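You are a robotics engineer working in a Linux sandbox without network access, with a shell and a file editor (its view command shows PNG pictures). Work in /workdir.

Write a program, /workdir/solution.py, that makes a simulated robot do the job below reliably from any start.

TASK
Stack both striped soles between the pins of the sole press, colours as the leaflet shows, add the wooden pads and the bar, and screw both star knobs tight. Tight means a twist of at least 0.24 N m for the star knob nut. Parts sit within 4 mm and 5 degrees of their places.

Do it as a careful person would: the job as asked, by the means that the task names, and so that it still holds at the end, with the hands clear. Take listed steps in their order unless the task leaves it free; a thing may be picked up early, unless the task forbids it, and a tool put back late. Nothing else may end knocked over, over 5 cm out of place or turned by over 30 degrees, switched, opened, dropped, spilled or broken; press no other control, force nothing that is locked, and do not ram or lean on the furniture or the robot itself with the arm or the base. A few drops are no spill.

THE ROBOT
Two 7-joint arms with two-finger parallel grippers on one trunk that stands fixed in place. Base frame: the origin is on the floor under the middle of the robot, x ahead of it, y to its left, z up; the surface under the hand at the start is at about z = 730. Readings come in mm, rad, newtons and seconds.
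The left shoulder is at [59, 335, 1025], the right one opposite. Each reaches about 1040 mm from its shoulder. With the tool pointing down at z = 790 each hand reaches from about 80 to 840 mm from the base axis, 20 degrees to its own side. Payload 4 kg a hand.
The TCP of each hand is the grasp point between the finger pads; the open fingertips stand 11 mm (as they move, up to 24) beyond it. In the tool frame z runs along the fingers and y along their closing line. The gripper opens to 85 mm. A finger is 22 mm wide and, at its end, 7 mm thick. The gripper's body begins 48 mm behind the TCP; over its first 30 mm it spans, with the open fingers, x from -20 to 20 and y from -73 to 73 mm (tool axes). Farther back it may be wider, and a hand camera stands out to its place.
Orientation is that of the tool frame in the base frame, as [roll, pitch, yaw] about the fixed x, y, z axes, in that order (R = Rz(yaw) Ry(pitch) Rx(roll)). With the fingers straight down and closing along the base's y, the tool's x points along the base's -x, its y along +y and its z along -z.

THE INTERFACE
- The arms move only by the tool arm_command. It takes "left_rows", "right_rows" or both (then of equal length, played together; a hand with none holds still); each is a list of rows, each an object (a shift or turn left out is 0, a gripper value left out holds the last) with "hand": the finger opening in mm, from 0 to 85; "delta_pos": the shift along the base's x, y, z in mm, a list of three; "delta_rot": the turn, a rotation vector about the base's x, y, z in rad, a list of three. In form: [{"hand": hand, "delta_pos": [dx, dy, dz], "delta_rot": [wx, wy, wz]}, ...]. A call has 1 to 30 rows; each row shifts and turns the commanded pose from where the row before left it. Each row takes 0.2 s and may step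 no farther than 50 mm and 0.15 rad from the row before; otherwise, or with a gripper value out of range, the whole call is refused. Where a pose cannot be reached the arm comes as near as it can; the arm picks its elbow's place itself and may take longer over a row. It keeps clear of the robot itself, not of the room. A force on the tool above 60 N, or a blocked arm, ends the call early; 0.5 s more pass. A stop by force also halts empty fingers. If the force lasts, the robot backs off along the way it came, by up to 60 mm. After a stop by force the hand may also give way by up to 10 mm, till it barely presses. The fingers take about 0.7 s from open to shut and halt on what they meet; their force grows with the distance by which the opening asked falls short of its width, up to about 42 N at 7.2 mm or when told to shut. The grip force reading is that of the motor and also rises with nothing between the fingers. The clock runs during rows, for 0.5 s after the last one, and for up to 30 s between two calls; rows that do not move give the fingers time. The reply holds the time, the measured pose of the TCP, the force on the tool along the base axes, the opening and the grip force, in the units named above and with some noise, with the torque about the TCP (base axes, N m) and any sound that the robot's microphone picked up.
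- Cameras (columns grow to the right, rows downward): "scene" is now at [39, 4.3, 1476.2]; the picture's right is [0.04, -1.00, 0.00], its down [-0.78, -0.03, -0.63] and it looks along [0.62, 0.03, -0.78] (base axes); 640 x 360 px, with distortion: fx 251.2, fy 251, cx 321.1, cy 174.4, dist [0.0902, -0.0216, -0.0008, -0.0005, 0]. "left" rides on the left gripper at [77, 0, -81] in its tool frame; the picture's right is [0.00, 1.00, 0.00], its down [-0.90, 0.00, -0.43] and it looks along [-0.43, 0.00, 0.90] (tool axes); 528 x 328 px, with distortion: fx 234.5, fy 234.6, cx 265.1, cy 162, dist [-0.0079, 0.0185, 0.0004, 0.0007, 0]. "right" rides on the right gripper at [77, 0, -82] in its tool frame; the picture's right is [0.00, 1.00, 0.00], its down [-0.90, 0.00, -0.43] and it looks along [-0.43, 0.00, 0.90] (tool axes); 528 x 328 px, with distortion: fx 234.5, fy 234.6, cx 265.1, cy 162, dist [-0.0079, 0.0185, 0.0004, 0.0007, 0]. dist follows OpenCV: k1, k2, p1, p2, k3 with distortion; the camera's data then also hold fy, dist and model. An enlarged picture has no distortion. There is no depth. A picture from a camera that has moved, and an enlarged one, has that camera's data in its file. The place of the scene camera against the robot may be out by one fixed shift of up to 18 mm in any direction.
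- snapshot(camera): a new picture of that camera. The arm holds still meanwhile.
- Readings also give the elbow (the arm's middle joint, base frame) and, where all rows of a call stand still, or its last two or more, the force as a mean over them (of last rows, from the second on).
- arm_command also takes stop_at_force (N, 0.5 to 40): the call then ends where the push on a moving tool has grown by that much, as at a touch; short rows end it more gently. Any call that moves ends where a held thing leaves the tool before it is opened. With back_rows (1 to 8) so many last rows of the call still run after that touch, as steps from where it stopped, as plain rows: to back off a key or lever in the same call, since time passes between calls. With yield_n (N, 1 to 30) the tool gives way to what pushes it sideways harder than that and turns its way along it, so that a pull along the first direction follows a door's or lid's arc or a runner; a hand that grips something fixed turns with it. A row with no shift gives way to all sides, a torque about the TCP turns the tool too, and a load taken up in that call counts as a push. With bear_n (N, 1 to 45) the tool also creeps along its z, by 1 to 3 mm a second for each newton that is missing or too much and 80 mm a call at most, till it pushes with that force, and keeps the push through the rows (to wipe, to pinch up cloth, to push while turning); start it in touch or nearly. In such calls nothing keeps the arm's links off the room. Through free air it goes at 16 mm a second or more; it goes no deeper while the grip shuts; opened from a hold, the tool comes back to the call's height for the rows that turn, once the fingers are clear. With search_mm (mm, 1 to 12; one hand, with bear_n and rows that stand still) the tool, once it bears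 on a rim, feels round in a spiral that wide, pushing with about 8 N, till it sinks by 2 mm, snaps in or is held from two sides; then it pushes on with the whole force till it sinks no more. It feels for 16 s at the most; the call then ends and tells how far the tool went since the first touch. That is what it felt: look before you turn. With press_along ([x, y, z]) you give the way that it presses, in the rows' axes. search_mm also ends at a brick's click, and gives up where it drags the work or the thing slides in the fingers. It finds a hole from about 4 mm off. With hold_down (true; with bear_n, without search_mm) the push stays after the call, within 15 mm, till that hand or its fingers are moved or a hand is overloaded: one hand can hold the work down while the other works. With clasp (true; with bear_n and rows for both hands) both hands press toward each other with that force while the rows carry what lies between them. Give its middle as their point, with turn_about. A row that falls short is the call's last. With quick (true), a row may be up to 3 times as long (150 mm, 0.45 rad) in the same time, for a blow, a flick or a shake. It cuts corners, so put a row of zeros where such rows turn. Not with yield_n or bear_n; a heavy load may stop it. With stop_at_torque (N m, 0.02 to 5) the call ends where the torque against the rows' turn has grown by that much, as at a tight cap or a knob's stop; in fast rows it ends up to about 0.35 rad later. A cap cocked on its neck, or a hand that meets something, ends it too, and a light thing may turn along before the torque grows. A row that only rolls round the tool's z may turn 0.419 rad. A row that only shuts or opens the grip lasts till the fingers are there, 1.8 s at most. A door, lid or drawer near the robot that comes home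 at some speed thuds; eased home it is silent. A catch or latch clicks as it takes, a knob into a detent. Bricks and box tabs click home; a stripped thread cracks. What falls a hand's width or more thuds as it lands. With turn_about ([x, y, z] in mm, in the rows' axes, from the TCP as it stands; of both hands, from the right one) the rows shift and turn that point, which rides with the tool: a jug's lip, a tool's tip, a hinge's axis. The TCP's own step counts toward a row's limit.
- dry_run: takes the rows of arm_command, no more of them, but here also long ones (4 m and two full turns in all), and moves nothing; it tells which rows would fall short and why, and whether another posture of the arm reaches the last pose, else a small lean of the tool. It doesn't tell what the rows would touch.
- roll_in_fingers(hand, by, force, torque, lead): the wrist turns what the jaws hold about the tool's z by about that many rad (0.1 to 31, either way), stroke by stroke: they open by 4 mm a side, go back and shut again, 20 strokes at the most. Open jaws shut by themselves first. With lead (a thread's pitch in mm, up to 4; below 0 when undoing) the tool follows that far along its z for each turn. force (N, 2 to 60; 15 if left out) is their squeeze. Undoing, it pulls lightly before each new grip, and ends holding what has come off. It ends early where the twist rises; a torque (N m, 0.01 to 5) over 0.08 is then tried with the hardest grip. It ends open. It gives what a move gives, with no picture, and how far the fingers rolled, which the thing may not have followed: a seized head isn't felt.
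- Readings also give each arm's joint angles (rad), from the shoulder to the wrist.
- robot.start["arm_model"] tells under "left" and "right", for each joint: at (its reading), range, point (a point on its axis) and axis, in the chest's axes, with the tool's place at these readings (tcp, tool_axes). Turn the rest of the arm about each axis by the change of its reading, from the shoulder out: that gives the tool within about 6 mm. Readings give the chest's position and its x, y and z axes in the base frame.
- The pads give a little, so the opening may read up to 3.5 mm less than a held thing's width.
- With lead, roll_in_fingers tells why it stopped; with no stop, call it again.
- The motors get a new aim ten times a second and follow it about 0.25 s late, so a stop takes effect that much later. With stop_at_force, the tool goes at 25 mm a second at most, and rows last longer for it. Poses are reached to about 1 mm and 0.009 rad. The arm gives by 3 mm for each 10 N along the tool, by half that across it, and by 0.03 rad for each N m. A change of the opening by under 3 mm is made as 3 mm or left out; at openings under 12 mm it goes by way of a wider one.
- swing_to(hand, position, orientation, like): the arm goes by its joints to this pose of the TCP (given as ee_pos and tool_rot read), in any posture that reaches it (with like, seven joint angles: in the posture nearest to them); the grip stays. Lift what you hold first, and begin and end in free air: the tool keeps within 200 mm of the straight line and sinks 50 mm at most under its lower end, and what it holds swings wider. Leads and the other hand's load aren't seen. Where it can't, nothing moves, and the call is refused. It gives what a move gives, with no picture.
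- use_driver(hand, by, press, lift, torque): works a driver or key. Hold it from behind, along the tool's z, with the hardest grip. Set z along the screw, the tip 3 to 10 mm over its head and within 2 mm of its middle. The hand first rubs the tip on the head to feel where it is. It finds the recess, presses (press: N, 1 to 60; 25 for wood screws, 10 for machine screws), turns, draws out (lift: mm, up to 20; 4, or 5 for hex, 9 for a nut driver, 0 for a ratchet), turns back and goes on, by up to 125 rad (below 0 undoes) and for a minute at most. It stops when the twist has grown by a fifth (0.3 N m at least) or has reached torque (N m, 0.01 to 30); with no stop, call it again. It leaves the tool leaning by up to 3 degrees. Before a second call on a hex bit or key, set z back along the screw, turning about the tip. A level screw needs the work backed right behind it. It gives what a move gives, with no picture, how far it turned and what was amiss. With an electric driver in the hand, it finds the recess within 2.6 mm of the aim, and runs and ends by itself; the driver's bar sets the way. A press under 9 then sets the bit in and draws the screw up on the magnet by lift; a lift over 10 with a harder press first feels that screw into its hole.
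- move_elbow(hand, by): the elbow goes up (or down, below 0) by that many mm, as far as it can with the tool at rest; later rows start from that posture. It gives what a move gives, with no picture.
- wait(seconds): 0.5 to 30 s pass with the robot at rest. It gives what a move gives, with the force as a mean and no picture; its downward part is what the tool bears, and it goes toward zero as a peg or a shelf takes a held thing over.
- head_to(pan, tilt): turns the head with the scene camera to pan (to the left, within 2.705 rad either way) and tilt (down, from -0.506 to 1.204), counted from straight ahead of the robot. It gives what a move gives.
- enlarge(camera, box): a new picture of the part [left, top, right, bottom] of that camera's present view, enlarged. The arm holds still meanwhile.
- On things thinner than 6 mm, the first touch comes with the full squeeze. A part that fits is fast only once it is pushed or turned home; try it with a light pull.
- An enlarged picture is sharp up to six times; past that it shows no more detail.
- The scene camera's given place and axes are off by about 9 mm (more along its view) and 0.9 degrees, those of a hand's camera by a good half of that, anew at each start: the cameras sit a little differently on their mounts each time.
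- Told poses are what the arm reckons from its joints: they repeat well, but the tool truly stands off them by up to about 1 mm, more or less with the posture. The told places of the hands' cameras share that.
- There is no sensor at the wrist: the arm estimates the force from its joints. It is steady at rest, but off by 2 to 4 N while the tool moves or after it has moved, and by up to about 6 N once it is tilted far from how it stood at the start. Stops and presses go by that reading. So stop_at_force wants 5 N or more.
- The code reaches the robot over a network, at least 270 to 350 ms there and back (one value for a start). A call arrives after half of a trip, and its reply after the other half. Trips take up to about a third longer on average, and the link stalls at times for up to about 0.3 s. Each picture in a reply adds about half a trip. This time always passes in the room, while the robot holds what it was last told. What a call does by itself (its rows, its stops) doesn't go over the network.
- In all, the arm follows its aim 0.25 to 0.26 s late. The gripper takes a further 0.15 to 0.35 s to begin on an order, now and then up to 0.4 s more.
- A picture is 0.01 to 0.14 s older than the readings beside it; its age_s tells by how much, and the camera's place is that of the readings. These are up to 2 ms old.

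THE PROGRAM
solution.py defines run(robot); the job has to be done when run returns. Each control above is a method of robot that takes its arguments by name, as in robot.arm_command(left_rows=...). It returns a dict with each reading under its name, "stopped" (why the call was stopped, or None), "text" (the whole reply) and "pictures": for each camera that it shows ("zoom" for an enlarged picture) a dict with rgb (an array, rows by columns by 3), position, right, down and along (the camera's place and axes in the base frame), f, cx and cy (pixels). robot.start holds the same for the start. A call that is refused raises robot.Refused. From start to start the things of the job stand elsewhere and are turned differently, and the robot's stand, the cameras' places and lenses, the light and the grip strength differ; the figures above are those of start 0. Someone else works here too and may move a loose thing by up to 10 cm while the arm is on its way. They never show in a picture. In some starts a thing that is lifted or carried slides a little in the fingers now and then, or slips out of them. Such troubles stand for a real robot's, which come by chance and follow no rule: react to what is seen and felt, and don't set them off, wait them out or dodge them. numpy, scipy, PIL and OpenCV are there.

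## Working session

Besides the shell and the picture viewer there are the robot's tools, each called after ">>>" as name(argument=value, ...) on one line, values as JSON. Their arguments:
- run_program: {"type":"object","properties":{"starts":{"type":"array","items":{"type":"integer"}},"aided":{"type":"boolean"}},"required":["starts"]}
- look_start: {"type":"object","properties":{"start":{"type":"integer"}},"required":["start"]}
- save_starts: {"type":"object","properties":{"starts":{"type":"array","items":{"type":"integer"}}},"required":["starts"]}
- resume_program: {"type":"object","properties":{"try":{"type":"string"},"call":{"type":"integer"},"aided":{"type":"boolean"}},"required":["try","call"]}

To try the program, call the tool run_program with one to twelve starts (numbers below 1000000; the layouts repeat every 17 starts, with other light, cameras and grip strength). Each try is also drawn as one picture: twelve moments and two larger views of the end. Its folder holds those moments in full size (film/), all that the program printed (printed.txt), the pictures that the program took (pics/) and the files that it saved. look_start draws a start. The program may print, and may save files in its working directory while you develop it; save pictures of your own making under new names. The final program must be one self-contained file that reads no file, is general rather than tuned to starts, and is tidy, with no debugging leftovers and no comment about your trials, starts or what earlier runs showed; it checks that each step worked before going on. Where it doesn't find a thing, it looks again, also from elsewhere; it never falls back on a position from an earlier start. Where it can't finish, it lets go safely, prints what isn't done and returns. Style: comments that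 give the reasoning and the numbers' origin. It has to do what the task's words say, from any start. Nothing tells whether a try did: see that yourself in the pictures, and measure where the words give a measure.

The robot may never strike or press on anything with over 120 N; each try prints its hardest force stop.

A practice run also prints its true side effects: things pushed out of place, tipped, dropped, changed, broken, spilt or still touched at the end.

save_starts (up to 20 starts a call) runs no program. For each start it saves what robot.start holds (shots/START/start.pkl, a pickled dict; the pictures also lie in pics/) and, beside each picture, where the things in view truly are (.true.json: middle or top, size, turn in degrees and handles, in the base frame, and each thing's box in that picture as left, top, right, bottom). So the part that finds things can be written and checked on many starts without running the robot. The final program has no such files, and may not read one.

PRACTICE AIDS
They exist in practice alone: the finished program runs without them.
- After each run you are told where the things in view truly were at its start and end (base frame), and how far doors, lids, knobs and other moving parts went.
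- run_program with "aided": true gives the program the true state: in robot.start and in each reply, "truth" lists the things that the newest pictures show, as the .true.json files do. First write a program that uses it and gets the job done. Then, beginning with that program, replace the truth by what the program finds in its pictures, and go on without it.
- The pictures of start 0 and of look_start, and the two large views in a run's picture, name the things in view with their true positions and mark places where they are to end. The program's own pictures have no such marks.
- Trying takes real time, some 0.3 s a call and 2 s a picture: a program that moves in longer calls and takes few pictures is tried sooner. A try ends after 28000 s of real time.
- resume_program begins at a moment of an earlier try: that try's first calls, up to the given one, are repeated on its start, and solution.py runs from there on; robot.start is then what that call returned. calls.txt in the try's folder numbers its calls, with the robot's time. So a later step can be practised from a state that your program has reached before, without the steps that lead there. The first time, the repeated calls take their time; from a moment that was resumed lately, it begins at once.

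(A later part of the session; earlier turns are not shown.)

>>> run_program(starts=[134,135,136,137,138,139,140,141,142,143,144,145])

```text
start 134: the program ran to its end; ended at 1430 s after 475 calls; force stops 0; side effects: none; picture: runs/042_start134/film.png
truly, at the start (base frame, mm): black sole layer middle [611.0, 322.0, 745.0], turned 92.0 degrees; orange sole layer middle [428.0, 404.0, 745.0], turned 92.0 degrees; white sole layer middle [614.0, 234.0, 745.0], turned 92.0 degrees; blue sole layer middle [434.0, 228.0, 745.0], turned 92.0 degrees; yellow sole layer middle [608.0, 410.0, 745.0], turned 92.0 degrees; pressure pad middle [431.0, 316.0, 749.0], turned 92.0 degrees; black sole layer middle [437.0, -354.0, 745.0], turned -91.0 degrees; orange sole layer middle [615.0, -445.0, 745.0], turned -91.0 degrees; white sole layer middle [439.0, -266.0, 745.0], turned -91.0 degrees; blue sole layer middle [617.0, -357.0, 745.0], turned -91.0 degrees; yellow sole layer middle [436.0, -442.0, 745.0], turned -91.0 degrees; pressure pad middle [619.0, -269.0, 749.0], turned -91.0 degrees; press bar middle [692.0, -14.0, 737.0], turned -90.0 degrees; star knob nut middle [405.0, 84.0, 740.0], turned 11.0 degrees; star knob nut middle [428.0, -29.0, 740.0], turned -139.0 degrees; slatted rest middle [527.0, -356.0, 736.0], turned -91.0 degrees
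truly, at the end (base frame, mm): black sole layer middle [550.0, 28.0, 745.0], turned 91.0 degrees; orange sole layer middle [550.0, 28.0, 751.0], turned 91.0 degrees; white sole layer middle [550.0, 27.0, 757.0], turned 90.0 degrees; blue sole layer middle [549.0, 28.0, 763.0], turned 91.0 degrees; yellow sole layer middle [550.0, 28.0, 769.0], turned 91.0 degrees; pressure pad middle [550.0, 28.0, 779.0], turned 90.0 degrees; black sole layer middle [550.0, -68.0, 745.0], turned -91.0 degrees; orange sole layer middle [550.0, -67.0, 751.0], turned -90.0 degrees; white sole layer middle [550.0, -68.0, 757.0], turned -91.0 degrees; blue sole layer middle [550.0, -67.0, 763.0], turned -90.0 degrees; pressure pad middle [550.0, -68.0, 778.0], turned -90.0 degrees; press bar middle [549.0, -21.0, 793.0], turned -90.0 degrees; star knob nut middle [550.0, 96.0, 810.0], turned -98.0 degrees; star knob nut middle [550.0, -136.0, 810.0], turned -63.0 degrees; header card middle [545.0, -608.0, 805.0], turned 0.0 degrees; one-slot divider middle [545.0, -643.0, 755.0], turned 0.0 degrees
The left knob holds a twist of 0.45 N m.
The right knob holds a twist of 0.47 N m.
The left knob holds a twist of 0.64 N m.
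The job is done.

start 135: the program ran to its end; ended at 1468 s after 531 calls; force stops 0; side effects: none; picture: runs/042_start135/film.png
truly, at the start (base frame, mm): black sole layer middle [720.0, 269.0, 745.0], turned 88.0 degrees; orange sole layer middle [543.0, 364.0, 745.0], turned 88.0 degrees; white sole layer middle [716.0, 181.0, 745.0], turned 88.0 degrees; blue sole layer middle [537.0, 188.0, 745.0], turned 88.0 degrees; yellow sole layer middle [723.0, 357.0, 745.0], turned 88.0 degrees; pressure pad middle [540.0, 276.0, 749.0], turned 88.0 degrees; black sole layer middle [558.0, -366.0, 745.0], turned -79.0 degrees; orange sole layer middle [752.0, -419.0, 745.0], turned -79.0 degrees; white sole layer middle [542.0, -280.0, 745.0], turned -79.0 degrees; blue sole layer middle [735.0, -332.0, 745.0], turned -79.0 degrees; yellow sole layer middle [575.0, -453.0, 745.0], turned -79.0 degrees; pressure pad middle [718.0, -246.0, 749.0], turned -79.0 degrees; press bar middle [825.0, -29.0, 737.0], turned -96.0 degrees; star knob nut middle [491.0, -98.0, 740.0], turned -129.0 degrees; star knob nut middle [523.0, 38.0, 740.0], turned -9.0 degrees; slatted rest middle [630.0, 273.0, 736.0], turned -92.0 degrees
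truly, at the end (base frame, mm): black sole layer middle [650.0, 27.0, 745.0], turned 90.0 degrees; orange sole layer middle [650.0, 27.0, 751.0], turned 90.0 degrees; white sole layer middle [650.0, 28.0, 757.0], turned 90.0 degrees; blue sole layer middle [650.0, 28.0, 763.0], turned 89.0 degrees; yellow sole layer middle [650.0, 28.0, 769.0], turned 91.0 degrees; pressure pad middle [650.0, 27.0, 779.0], turned 90.0 degrees; orange sole layer middle [649.0, -68.0, 751.0], turned -90.0 degrees; white sole layer middle [650.0, -68.0, 757.0], turned -91.0 degrees; blue sole layer middle [650.0, -68.0, 763.0], turned -91.0 degrees; pressure pad middle [649.0, -67.0, 779.0], turned -90.0 degrees; press bar middle [650.0, -20.0, 793.0], turned -90.0 degrees; star knob nut middle [650.0, 96.0, 810.0], turned -172.0 degrees; star knob nut middle [650.0, -136.0, 810.0], turned 69.0 degrees; header card middle [645.0, -608.0, 805.0], turned 0.0 degrees; one-slot divider middle [645.0, -643.0, 755.0], turned 0.0 degrees; three-slot divider middle [645.0, -681.0, 755.0], turned 0.0 degrees
The press: the left camera does not make out the press.
The press: the left camera does not make out the press.
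The press: the left camera does not make out the press.
The left knob holds a twist of 0.49 N m.
The right knob holds a twist of 0.57 N m.
The left knob holds a twist of 0.66 N m.
The job is done.

start 136: the program ran to its end; ended at 1352 s after 484 calls; force stops 0; side effects: none; picture: runs/042_start136/film.png
truly, at the start (base frame, mm): black sole layer middle [723.0, 334.0, 745.0], turned 84.0 degrees; orange sole layer middle [553.0, 440.0, 745.0], turned 84.0 degrees; white sole layer middle [714.0, 246.0, 745.0], turned 84.0 degrees; blue sole layer middle [535.0, 265.0, 745.0], turned 84.0 degrees; yellow sole layer middle [732.0, 422.0, 745.0], turned 84.0 degrees; pressure pad middle [544.0, 353.0, 749.0], turned 84.0 degrees; black sole layer middle [533.0, -267.0, 745.0], turned -87.0 degrees; orange sole layer middle [717.0, -344.0, 745.0], turned -87.0 degrees; white sole layer middle [527.0, -180.0, 745.0], turned -87.0 degrees; blue sole layer middle [712.0, -257.0, 745.0], turned -87.0 degrees; yellow sole layer middle [538.0, -355.0, 745.0], turned -87.0 degrees; pressure pad middle [707.0, -169.0, 749.0], turned -87.0 degrees; press bar middle [789.0, 20.0, 737.0], turned -90.0 degrees; star knob nut middle [532.0, 108.0, 740.0], turned 135.0 degrees; star knob nut middle [492.0, -22.0, 740.0], turned 129.0 degrees; slatted rest middle [634.0, 344.0, 736.0], turned -96.0 degrees
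truly, at the end (base frame, mm): black sole layer middle [649.0, 78.0, 745.0], turned 90.0 degrees; orange sole layer middle [649.0, 77.0, 751.0], turned 90.0 degrees; white sole layer middle [650.0, 77.0, 757.0], turned 90.0 degrees; blue sole layer middle [650.0, 78.0, 763.0], turned 91.0 degrees; yellow sole layer middle [649.0, 78.0, 769.0], turned 91.0 degrees; pressure pad middle [650.0, 78.0, 779.0], turned 90.0 degrees; orange sole layer middle [650.0, -18.0, 751.0], turned -91.0 degrees; white sole layer middle [651.0, -18.0, 757.0], turned -90.0 degrees; blue sole layer middle [650.0, -17.0, 763.0], turned -90.0 degrees; pressure pad middle [650.0, -18.0, 778.0], turned -90.0 degrees; press bar middle [650.0, 29.0, 793.0], turned -90.0 degrees; star knob nut middle [650.0, -86.0, 810.0], turned -109.0 degrees; star knob nut middle [650.0, 146.0, 810.0], turned 31.0 degrees; header card middle [645.0, -558.0, 805.0], turned 0.0 degrees; one-slot divider middle [645.0, -593.0, 755.0], turned 0.0 degrees; three-slot divider middle [645.0, -631.0, 755.0], turned 0.0 degrees
The bar: it is not where it was.
The left knob holds a twist of 0.33 N m.
The right knob holds a twist of 0.53 N m.
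The left knob holds a twist of 0.41 N m.
The job is done.

start 137: the program ran to its end; ended at 1355 s after 450 calls; force stops 0; side effects: none; picture: runs/042_start137/film.png
truly, at the start (base frame, mm): black sole layer middle [772.0, 235.0, 745.0], turned 82.0 degrees; orange sole layer middle [605.0, 346.0, 745.0], turned 82.0 degrees; white sole layer middle [760.0, 147.0, 745.0], turned 82.0 degrees; blue sole layer middle [582.0, 172.0, 745.0], turned 82.0 degrees; yellow sole layer middle [784.0, 322.0, 745.0], turned 82.0 degrees; pressure pad middle [594.0, 259.0, 749.0], turned 82.0 degrees; black sole layer middle [546.0, -394.0, 745.0], turned -81.0 degrees; orange sole layer middle [737.0, -455.0, 745.0], turned -81.0 degrees; white sole layer middle [533.0, -307.0, 745.0], turned -81.0 degrees; blue sole layer middle [724.0, -368.0, 745.0], turned -81.0 degrees; yellow sole layer middle [559.0, -481.0, 745.0], turned -81.0 degrees; pressure pad middle [711.0, -281.0, 749.0], turned -81.0 degrees; press bar middle [781.0, -55.0, 737.0], turned -98.0 degrees; star knob nut middle [537.0, -70.0, 740.0], turned 99.0 degrees; star knob nut middle [475.0, -178.0, 740.0], turned 154.0 degrees; slatted rest middle [636.0, -381.0, 736.0], turned -81.0 degrees
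truly, at the end (base frame, mm): black sole layer middle [650.0, -23.0, 745.0], turned 91.0 degrees; orange sole layer middle [650.0, -22.0, 751.0], turned 91.0 degrees; white sole layer middle [649.0, -22.0, 757.0], turned 91.0 degrees; blue sole layer middle [650.0, -22.0, 763.0], turned 91.0 degrees; yellow sole layer middle [650.0, -22.0, 769.0], turned 91.0 degrees; pressure pad middle [649.0, -22.0, 779.0], turned 90.0 degrees; black sole layer middle [650.0, -118.0, 745.0], turned -91.0 degrees; orange sole layer middle [650.0, -118.0, 751.0], turned -91.0 degrees; white sole layer middle [650.0, -118.0, 757.0], turned -91.0 degrees; blue sole layer middle [650.0, -117.0, 763.0], turned -91.0 degrees; pressure pad middle [650.0, -117.0, 779.0], turned -90.0 degrees; press bar middle [650.0, -69.0, 793.0], turned -90.0 degrees; star knob nut middle [650.0, -186.0, 810.0], turned 24.0 degrees; star knob nut middle [650.0, 46.0, 810.0], turned 71.0 degrees; header card middle [645.0, -658.0, 805.0], turned 0.0 degrees; slatted rest middle [636.0, -382.0, 736.0], turned -82.0 degrees
The left knob holds a twist of 0.42 N m.
The right knob holds a twist of 0.62 N m.
The left knob holds a twist of 0.54 N m.
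The job is done.

start 138: the program ran to its end; ended at 1365 s after 459 calls; force stops 0; side effects: none; picture: runs/042_start138/film.png
truly, at the start (base frame, mm): black sole layer middle [671.0, 278.0, 745.0], turned 89.0 degrees; orange sole layer middle [493.0, 370.0, 745.0], turned 89.0 degrees; white sole layer middle [669.0, 190.0, 745.0], turned 89.0 degrees; blue sole layer middle [489.0, 194.0, 745.0], turned 89.0 degrees; yellow sole layer middle [673.0, 366.0, 745.0], turned 89.0 degrees; pressure pad middle [491.0, 282.0, 749.0], turned 89.0 degrees; black sole layer middle [502.0, -336.0, 745.0], turned -95.0 degrees; orange sole layer middle [673.0, -440.0, 745.0], turned -95.0 degrees; white sole layer middle [510.0, -248.0, 745.0], turned -95.0 degrees; blue sole layer middle [681.0, -352.0, 745.0], turned -95.0 degrees; yellow sole layer middle [494.0, -423.0, 745.0], turned -95.0 degrees; pressure pad middle [689.0, -264.0, 749.0], turned -95.0 degrees; press bar middle [740.0, -6.0, 737.0], turned -99.0 degrees; star knob nut middle [487.0, -148.0, 740.0], turned 59.0 degrees; star knob nut middle [473.0, -13.0, 740.0], turned -129.0 degrees; slatted rest middle [581.0, 280.0, 736.0], turned -91.0 degrees
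truly, at the end (base frame, mm): black sole layer middle [599.0, 27.0, 745.0], turned 91.0 degrees; orange sole layer middle [600.0, 27.0, 751.0], turned 90.0 degrees; white sole layer middle [600.0, 28.0, 757.0], turned 90.0 degrees; blue sole layer middle [599.0, 28.0, 763.0], turned 90.0 degrees; yellow sole layer middle [599.0, 28.0, 769.0], turned 91.0 degrees; pressure pad middle [599.0, 27.0, 779.0], turned 90.0 degrees; white sole layer middle [600.0, -67.0, 757.0], turned -90.0 degrees; blue sole layer middle [599.0, -67.0, 763.0], turned -90.0 degrees; pressure pad middle [600.0, -67.0, 778.0], turned -90.0 degrees; press bar middle [599.0, -20.0, 793.0], turned -90.0 degrees; star knob nut middle [600.0, -136.0, 810.0], turned 176.0 degrees; star knob nut middle [600.0, 96.0, 810.0], turned 112.0 degrees; header card middle [595.0, -608.0, 805.0], turned 0.0 degrees; one-slot divider middle [595.0, -643.0, 755.0], turned 0.0 degrees; slatted rest middle [592.0, -344.0, 736.0], turned -95.0 degrees; three-slot divider middle [595.0, -681.0, 755.0], turned 0.0 degrees
The left knob holds a twist of 0.33 N m.
The right knob holds a twist of 0.35 N m.
The left knob holds a twist of 0.36 N m.
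The job is done.

start 139: the program ran to its end; ended at 1167 s after 499 calls; force stops 0; side effects: none; picture: runs/042_start139/film.png
truly, at the start (base frame, mm): black sole layer middle [666.0, 221.0, 745.0], turned 84.0 degrees; orange sole layer middle [496.0, 327.0, 745.0], turned 84.0 degrees; white sole layer middle [657.0, 133.0, 745.0], turned 84.0 degrees; blue sole layer middle [478.0, 151.0, 745.0], turned 84.0 degrees; yellow sole layer middle [675.0, 308.0, 745.0], turned 84.0 degrees; pressure pad middle [487.0, 239.0, 749.0], turned 84.0 degrees; black sole layer middle [493.0, -410.0, 745.0], turned -83.0 degrees; orange sole layer middle [682.0, -475.0, 745.0], turned -83.0 degrees; white sole layer middle [482.0, -322.0, 745.0], turned -83.0 degrees; blue sole layer middle [672.0, -388.0, 745.0], turned -83.0 degrees; yellow sole layer middle [504.0, -497.0, 745.0], turned -83.0 degrees; pressure pad middle [661.0, -300.0, 749.0], turned -83.0 degrees; press bar middle [704.0, -69.0, 737.0], turned -94.0 degrees; star knob nut middle [423.0, -32.0, 740.0], turned 17.0 degrees; star knob nut middle [394.0, -151.0, 740.0], turned 153.0 degrees; slatted rest middle [577.0, 230.0, 736.0], turned -96.0 degrees
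truly, at the end (base frame, mm): black sole layer middle [550.0, -22.0, 745.0], turned 91.0 degrees; orange sole layer middle [550.0, -22.0, 751.0], turned 91.0 degrees; white sole layer middle [549.0, -22.0, 757.0], turned 91.0 degrees; blue sole layer middle [549.0, -22.0, 763.0], turned 91.0 degrees; yellow sole layer middle [550.0, -22.0, 768.0], turned 91.0 degrees; pressure pad middle [549.0, -22.0, 778.0], turned 90.0 degrees; black sole layer middle [550.0, -118.0, 745.0], turned -91.0 degrees; orange sole layer middle [549.0, -118.0, 751.0], turned -91.0 degrees; white sole layer middle [550.0, -118.0, 757.0], turned -91.0 degrees; blue sole layer middle [550.0, -118.0, 763.0], turned -91.0 degrees; yellow sole layer middle [550.0, -118.0, 769.0], turned -91.0 degrees; pressure pad middle [550.0, -117.0, 779.0], turned -90.0 degrees; press bar middle [551.0, -70.0, 793.0], turned -90.0 degrees; star knob nut middle [554.0, -172.0, 817.0], turned 143.0 degrees; star knob nut middle [550.0, 46.0, 812.0], turned -144.0 degrees; header card middle [545.0, -658.0, 805.0], turned 0.0 degrees
The right knob: it is not where it was.
The right knob: it cannot be made out in the fingers.
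The right knob: it does not go onto the stud.
The right knob: it does not go onto the stud.
The right knob: it cannot be made out in the fingers.
The right knob: it does not go onto the stud.
The right knob: it cannot be made out in the fingers.
Stopped: the right knob is nowhere to be seen.
Not done: left knob, right knob.

start 140: the program ran to its end; ended at 1339 s after 475 calls; force stops 0; side effects: none; picture: runs/042_start140/film.png
truly, at the start (base frame, mm): black sole layer middle [726.0, 336.0, 745.0], turned 84.0 degrees; orange sole layer middle [557.0, 444.0, 745.0], turned 84.0 degrees; white sole layer middle [716.0, 249.0, 745.0], turned 84.0 degrees; blue sole layer middle [537.0, 269.0, 745.0], turned 84.0 degrees; yellow sole layer middle [736.0, 423.0, 745.0], turned 84.0 degrees; pressure pad middle [547.0, 356.0, 749.0], turned 84.0 degrees; black sole layer middle [544.0, -303.0, 745.0], turned -82.0 degrees; orange sole layer middle [734.0, -364.0, 745.0], turned -82.0 degrees; white sole layer middle [531.0, -216.0, 745.0], turned -82.0 degrees; blue sole layer middle [722.0, -277.0, 745.0], turned -82.0 degrees; yellow sole layer middle [556.0, -390.0, 745.0], turned -82.0 degrees; pressure pad middle [709.0, -190.0, 749.0], turned -82.0 degrees; press bar middle [775.0, 51.0, 737.0], turned -83.0 degrees; star knob nut middle [500.0, 37.0, 740.0], turned 106.0 degrees; star knob nut middle [478.0, -25.0, 740.0], turned 39.0 degrees; slatted rest middle [633.0, -290.0, 736.0], turned -82.0 degrees
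truly, at the end (base frame, mm): black sole layer middle [649.0, 78.0, 745.0], turned 91.0 degrees; orange sole layer middle [650.0, 78.0, 751.0], turned 91.0 degrees; white sole layer middle [650.0, 77.0, 757.0], turned 91.0 degrees; blue sole layer middle [650.0, 78.0, 763.0], turned 91.0 degrees; yellow sole layer middle [650.0, 78.0, 769.0], turned 91.0 degrees; pressure pad middle [650.0, 78.0, 779.0], turned 90.0 degrees; black sole layer middle [650.0, -18.0, 745.0], turned -91.0 degrees; orange sole layer middle [649.0, -18.0, 751.0], turned -91.0 degrees; white sole layer middle [649.0, -17.0, 757.0], turned -91.0 degrees; blue sole layer middle [649.0, -18.0, 763.0], turned -91.0 degrees; yellow sole layer middle [650.0, -18.0, 768.0], turned -91.0 degrees; pressure pad middle [650.0, -17.0, 778.0], turned -90.0 degrees; press bar middle [650.0, 30.0, 793.0], turned -90.0 degrees; star knob nut middle [650.0, 146.0, 810.0], turned 40.0 degrees; star knob nut middle [650.0, -86.0, 810.0], turned 51.0 degrees; header card middle [645.0, -558.0, 805.0], turned 0.0 degrees
The left knob holds a twist of 0.82 N m.
The right knob holds a twist of 0.81 N m.
The left knob holds a twist of 0.71 N m.
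The job is done.

start 141: the program ran to its end; ended at 1355 s after 460 calls; force stops 0; side effects: none; picture: runs/042_start141/film.png
truly, at the start (base frame, mm): black sole layer middle [755.0, 349.0, 745.0], turned 85.0 degrees; orange sole layer middle [583.0, 452.0, 745.0], turned 85.0 degrees; white sole layer middle [747.0, 261.0, 745.0], turned 85.0 degrees; blue sole layer middle [568.0, 276.0, 745.0], turned 85.0 degrees; yellow sole layer middle [762.0, 437.0, 745.0], turned 85.0 degrees; pressure pad middle [575.0, 364.0, 749.0], turned 85.0 degrees; black sole layer middle [576.0, -282.0, 745.0], turned -80.0 degrees; orange sole layer middle [769.0, -338.0, 745.0], turned -80.0 degrees; white sole layer middle [561.0, -196.0, 745.0], turned -80.0 degrees; blue sole layer middle [754.0, -251.0, 745.0], turned -80.0 degrees; yellow sole layer middle [591.0, -369.0, 745.0], turned -80.0 degrees; pressure pad middle [736.0, -143.0, 749.0], turned 100.0 degrees; press bar middle [794.0, 51.0, 737.0], turned -83.0 degrees; star knob nut middle [532.0, -59.0, 740.0], turned 135.0 degrees; star knob nut middle [487.0, 98.0, 740.0], turned -101.0 degrees; slatted rest middle [665.0, 357.0, 736.0], turned -95.0 degrees
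truly, at the end (base frame, mm): black sole layer middle [649.0, 77.0, 745.0], turned 91.0 degrees; orange sole layer middle [650.0, 78.0, 751.0], turned 91.0 degrees; white sole layer middle [649.0, 77.0, 757.0], turned 90.0 degrees; blue sole layer middle [650.0, 77.0, 763.0], turned 90.0 degrees; yellow sole layer middle [650.0, 77.0, 769.0], turned 90.0 degrees; pressure pad middle [649.0, 78.0, 779.0], turned 90.0 degrees; black sole layer middle [650.0, -17.0, 745.0], turned -91.0 degrees; orange sole layer middle [650.0, -17.0, 751.0], turned -91.0 degrees; white sole layer middle [650.0, -17.0, 757.0], turned -90.0 degrees; blue sole layer middle [650.0, -17.0, 763.0], turned -91.0 degrees; pressure pad middle [649.0, -18.0, 778.0], turned -90.0 degrees; press bar middle [650.0, 30.0, 793.0], turned -90.0 degrees; star knob nut middle [650.0, -86.0, 810.0], turned -126.0 degrees; star knob nut middle [650.0, 146.0, 810.0], turned -170.0 degrees; header card middle [645.0, -558.0, 805.0], turned 0.0 degrees; one-slot divider middle [645.0, -593.0, 755.0], turned 0.0 degrees
The bar: it is not where it was.
The left knob holds a twist of 0.43 N m.
The right knob holds a twist of 0.41 N m.
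The left knob holds a twist of 0.35 N m.
The job is done.

start 142: the program ran to its end; ended at 1319 s after 451 calls; force stops 0; side effects: none; picture: runs/042_start142/film.png
truly, at the start (base frame, mm): black sole layer middle [672.0, 359.0, 745.0], turned 91.0 degrees; orange sole layer middle [491.0, 445.0, 745.0], turned 91.0 degrees; white sole layer middle [673.0, 271.0, 745.0], turned 91.0 degrees; blue sole layer middle [493.0, 269.0, 745.0], turned 91.0 degrees; yellow sole layer middle [671.0, 447.0, 745.0], turned 91.0 degrees; pressure pad middle [492.0, 357.0, 749.0], turned 91.0 degrees; black sole layer middle [575.0, -291.0, 745.0], turned -81.0 degrees; orange sole layer middle [766.0, -351.0, 745.0], turned -81.0 degrees; white sole layer middle [562.0, -204.0, 745.0], turned -81.0 degrees; blue sole layer middle [753.0, -264.0, 745.0], turned -81.0 degrees; yellow sole layer middle [588.0, -378.0, 745.0], turned -81.0 degrees; pressure pad middle [740.0, -177.0, 749.0], turned -81.0 degrees; press bar middle [758.0, 47.0, 737.0], turned -86.0 degrees; star knob nut middle [469.0, 116.0, 740.0], turned 111.0 degrees; star knob nut middle [482.0, 6.0, 740.0], turned -178.0 degrees; slatted rest middle [664.0, -278.0, 736.0], turned -81.0 degrees
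truly, at the end (base frame, mm): black sole layer middle [600.0, 78.0, 745.0], turned 90.0 degrees; orange sole layer middle [601.0, 77.0, 751.0], turned 90.0 degrees; white sole layer middle [600.0, 78.0, 757.0], turned 89.0 degrees; blue sole layer middle [600.0, 78.0, 763.0], turned 90.0 degrees; yellow sole layer middle [599.0, 78.0, 769.0], turned 91.0 degrees; pressure pad middle [600.0, 77.0, 779.0], turned 90.0 degrees; white sole layer middle [599.0, -17.0, 757.0], turned -90.0 degrees; blue sole layer middle [600.0, -17.0, 763.0], turned -90.0 degrees; pressure pad middle [600.0, -17.0, 778.0], turned -90.0 degrees; press bar middle [600.0, 29.0, 793.0], turned -90.0 degrees; star knob nut middle [600.0, 146.0, 810.0], turned 53.0 degrees; star knob nut middle [600.0, -86.0, 810.0], turned -66.0 degrees; header card middle [595.0, -558.0, 805.0], turned 0.0 degrees; one-slot divider middle [595.0, -593.0, 755.0], turned 0.0 degrees; three-slot divider middle [595.0, -631.0, 755.0], turned 0.0 degrees; slatted rest middle [583.0, 358.0, 736.0], turned -89.0 degrees
The left knob holds a twist of 0.45 N m.
The right knob holds a twist of 0.42 N m.
The left knob holds a twist of 0.32 N m.
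The job is done.

start 143: the program ran to its end; ended at 1343 s after 455 calls; force stops 0; side effects: none; picture: runs/042_start143/film.png
truly, at the start (base frame, mm): black sole layer middle [633.0, 175.0, 745.0], turned 88.0 degrees; orange sole layer middle [456.0, 269.0, 745.0], turned 88.0 degrees; white sole layer middle [629.0, 87.0, 745.0], turned 88.0 degrees; blue sole layer middle [450.0, 93.0, 745.0], turned 88.0 degrees; yellow sole layer middle [636.0, 263.0, 745.0], turned 88.0 degrees; pressure pad middle [453.0, 181.0, 749.0], turned 88.0 degrees; black sole layer middle [441.0, -429.0, 745.0], turned -90.0 degrees; orange sole layer middle [620.0, -518.0, 745.0], turned -90.0 degrees; white sole layer middle [441.0, -341.0, 745.0], turned -90.0 degrees; blue sole layer middle [621.0, -430.0, 745.0], turned -90.0 degrees; yellow sole layer middle [440.0, -517.0, 745.0], turned -90.0 degrees; pressure pad middle [621.0, -342.0, 749.0], turned -90.0 degrees; press bar middle [683.0, -113.0, 737.0], turned -92.0 degrees; star knob nut middle [368.0, -224.0, 740.0], turned -84.0 degrees; star knob nut middle [436.0, -134.0, 740.0], turned 39.0 degrees; slatted rest middle [543.0, 178.0, 736.0], turned -92.0 degrees
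truly, at the end (base frame, mm): black sole layer middle [550.0, -72.0, 745.0], turned 91.0 degrees; orange sole layer middle [549.0, -73.0, 751.0], turned 90.0 degrees; white sole layer middle [549.0, -73.0, 757.0], turned 90.0 degrees; blue sole layer middle [550.0, -73.0, 763.0], turned 90.0 degrees; yellow sole layer middle [549.0, -72.0, 769.0], turned 91.0 degrees; pressure pad middle [549.0, -72.0, 779.0], turned 90.0 degrees; black sole layer middle [549.0, -167.0, 745.0], turned -90.0 degrees; orange sole layer middle [550.0, -168.0, 751.0], turned -91.0 degrees; white sole layer middle [549.0, -168.0, 757.0], turned -91.0 degrees; blue sole layer middle [549.0, -168.0, 763.0], turned -91.0 degrees; yellow sole layer middle [550.0, -168.0, 768.0], turned -91.0 degrees; pressure pad middle [550.0, -167.0, 778.0], turned -90.0 degrees; press bar middle [550.0, -120.0, 793.0], turned -90.0 degrees; star knob nut middle [550.0, -4.0, 810.0], turned -179.0 degrees; star knob nut middle [550.0, -236.0, 810.0], turned 144.0 degrees; slatted rest middle [531.0, -430.0, 736.0], turned -90.0 degrees
The left knob holds a twist of 0.51 N m.
The right knob holds a twist of 0.69 N m.
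The left knob holds a twist of 0.72 N m.
The job is done.

start 144: the program ran to its end; ended at 1327 s after 450 calls; force stops 0; side effects: none; picture: runs/042_start144/film.png
truly, at the start (base frame, mm): black sole layer middle [703.0, 415.0, 745.0], turned 87.0 degrees; orange sole layer middle [527.0, 511.0, 745.0], turned 87.0 degrees; white sole layer middle [699.0, 327.0, 745.0], turned 87.0 degrees; blue sole layer middle [519.0, 335.0, 745.0], turned 87.0 degrees; yellow sole layer middle [707.0, 502.0, 745.0], turned 87.0 degrees; pressure pad middle [523.0, 423.0, 749.0], turned 87.0 degrees; black sole layer middle [464.0, -236.0, 745.0], turned -95.0 degrees; orange sole layer middle [636.0, -341.0, 745.0], turned -95.0 degrees; white sole layer middle [473.0, -149.0, 745.0], turned -95.0 degrees; blue sole layer middle [644.0, -253.0, 745.0], turned -95.0 degrees; yellow sole layer middle [456.0, -324.0, 745.0], turned -95.0 degrees; pressure pad middle [652.0, -165.0, 749.0], turned -95.0 degrees; press bar middle [691.0, 86.0, 737.0], turned -100.0 degrees; star knob nut middle [375.0, -36.0, 740.0], turned -53.0 degrees; star knob nut middle [392.0, 102.0, 740.0], turned -7.0 degrees; slatted rest middle [613.0, 419.0, 736.0], turned -93.0 degrees
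truly, at the end (base frame, mm): black sole layer middle [549.0, 128.0, 745.0], turned 91.0 degrees; orange sole layer middle [550.0, 128.0, 751.0], turned 91.0 degrees; white sole layer middle [550.0, 128.0, 757.0], turned 90.0 degrees; blue sole layer middle [550.0, 128.0, 763.0], turned 91.0 degrees; yellow sole layer middle [550.0, 128.0, 769.0], turned 91.0 degrees; pressure pad middle [550.0, 128.0, 779.0], turned 90.0 degrees; white sole layer middle [549.0, 32.0, 757.0], turned -91.0 degrees; blue sole layer middle [550.0, 32.0, 763.0], turned -90.0 degrees; pressure pad middle [550.0, 32.0, 778.0], turned -90.0 degrees; press bar middle [550.0, 80.0, 793.0], turned -90.0 degrees; star knob nut middle [550.0, 196.0, 810.0], turned -86.0 degrees; star knob nut middle [550.0, -36.0, 810.0], turned 50.0 degrees; header card middle [545.0, -508.0, 805.0], turned 0.0 degrees; one-slot divider middle [545.0, -543.0, 755.0], turned 0.0 degrees; three-slot divider middle [545.0, -581.0, 755.0], turned 0.0 degrees; one-slot divider middle [545.0, -619.0, 755.0], turned 0.0 degrees
The left knob holds a twist of 0.53 N m.
The right knob holds a twist of 0.39 N m.
The left knob holds a twist of 0.69 N m.
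The job is done.

start 145: the program ran to its end; ended at 1340 s after 465 calls; force stops 0; side effects: none; picture: runs/042_start145/film.png
truly, at the start (base frame, mm): black sole layer middle [696.0, 195.0, 745.0], turned 85.0 degrees; orange sole layer middle [525.0, 299.0, 745.0], turned 85.0 degrees; white sole layer middle [688.0, 107.0, 745.0], turned 85.0 degrees; blue sole layer middle [509.0, 124.0, 745.0], turned 85.0 degrees; yellow sole layer middle [704.0, 282.0, 745.0], turned 85.0 degrees; pressure pad middle [517.0, 211.0, 749.0], turned 85.0 degrees; black sole layer middle [518.0, -439.0, 745.0], turned -79.0 degrees; orange sole layer middle [712.0, -492.0, 745.0], turned -79.0 degrees; white sole layer middle [502.0, -353.0, 745.0], turned -79.0 degrees; blue sole layer middle [695.0, -405.0, 745.0], turned -79.0 degrees; yellow sole layer middle [535.0, -525.0, 745.0], turned -79.0 degrees; pressure pad middle [679.0, -319.0, 749.0], turned -79.0 degrees; press bar middle [718.0, -98.0, 737.0], turned -94.0 degrees; star knob nut middle [470.0, -152.0, 740.0], turned 98.0 degrees; star knob nut middle [455.0, -39.0, 740.0], turned 55.0 degrees; slatted rest middle [607.0, 203.0, 736.0], turned -95.0 degrees
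truly, at the end (base frame, mm): black sole layer middle [600.0, -72.0, 745.0], turned 90.0 degrees; orange sole layer middle [599.0, -72.0, 751.0], turned 90.0 degrees; white sole layer middle [599.0, -73.0, 757.0], turned 90.0 degrees; blue sole layer middle [599.0, -73.0, 763.0], turned 91.0 degrees; yellow sole layer middle [600.0, -72.0, 769.0], turned 90.0 degrees; pressure pad middle [600.0, -73.0, 779.0], turned 90.0 degrees; black sole layer middle [600.0, -168.0, 745.0], turned -91.0 degrees; orange sole layer middle [600.0, -168.0, 751.0], turned -91.0 degrees; white sole layer middle [600.0, -168.0, 757.0], turned -91.0 degrees; blue sole layer middle [600.0, -168.0, 763.0], turned -91.0 degrees; yellow sole layer middle [600.0, -167.0, 769.0], turned -91.0 degrees; pressure pad middle [599.0, -167.0, 778.0], turned -90.0 degrees; press bar middle [600.0, -120.0, 793.0], turned -90.0 degrees; star knob nut middle [600.0, -4.0, 810.0], turned 44.0 degrees; star knob nut middle [600.0, -236.0, 810.0], turned 80.0 degrees; header card middle [595.0, -708.0, 805.0], turned 0.0 degrees
The left knob holds a twist of 0.36 N m.
The right knob holds a twist of 0.32 N m.
The left knob holds a twist of 0.32 N m.
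The job is done.
```

```bash
cd /workdir; wc -l dev/*.py solution.py; cat runs/042_start139/printed.txt | head -60
```

```text
   238 dev/a_things.py
   271 dev/b_vision.py
    36 dev/base0.py
   300 dev/c_arm.py
   632 dev/d_job.py
   141 dev/e_debug.py
    17 dev/f_exp.py
    43 dev/f_lib.py
    51 dev/fit0.py
    48 dev/fit1.py
    15 dev/fk.py
    10 dev/mont.py
    23 dev/mv.py
    19 dev/off.py
     8 dev/stripes.py
    40 dev/t_bar.py
    35 dev/t_bar2.py
    24 dev/t_fingers.py
    14 dev/t_gap.py
    17 dev/t_gap2.py
    16 dev/t_grip.py
    30 dev/t_look.py
    18 dev/t_scene.py
  1441 solution.py
  3487 total
The right knob: it is not where it was.
The right knob: it cannot be made out in the fingers.
The right knob: it does not go onto the stud.
The right knob: it does not go onto the stud.
The right knob: it cannot be made out in the fingers.
The right knob: it does not go onto the stud.
The right knob: it cannot be made out in the fingers.
Stopped: the right knob is nowhere to be seen.
Not done: left knob, right knob.
```

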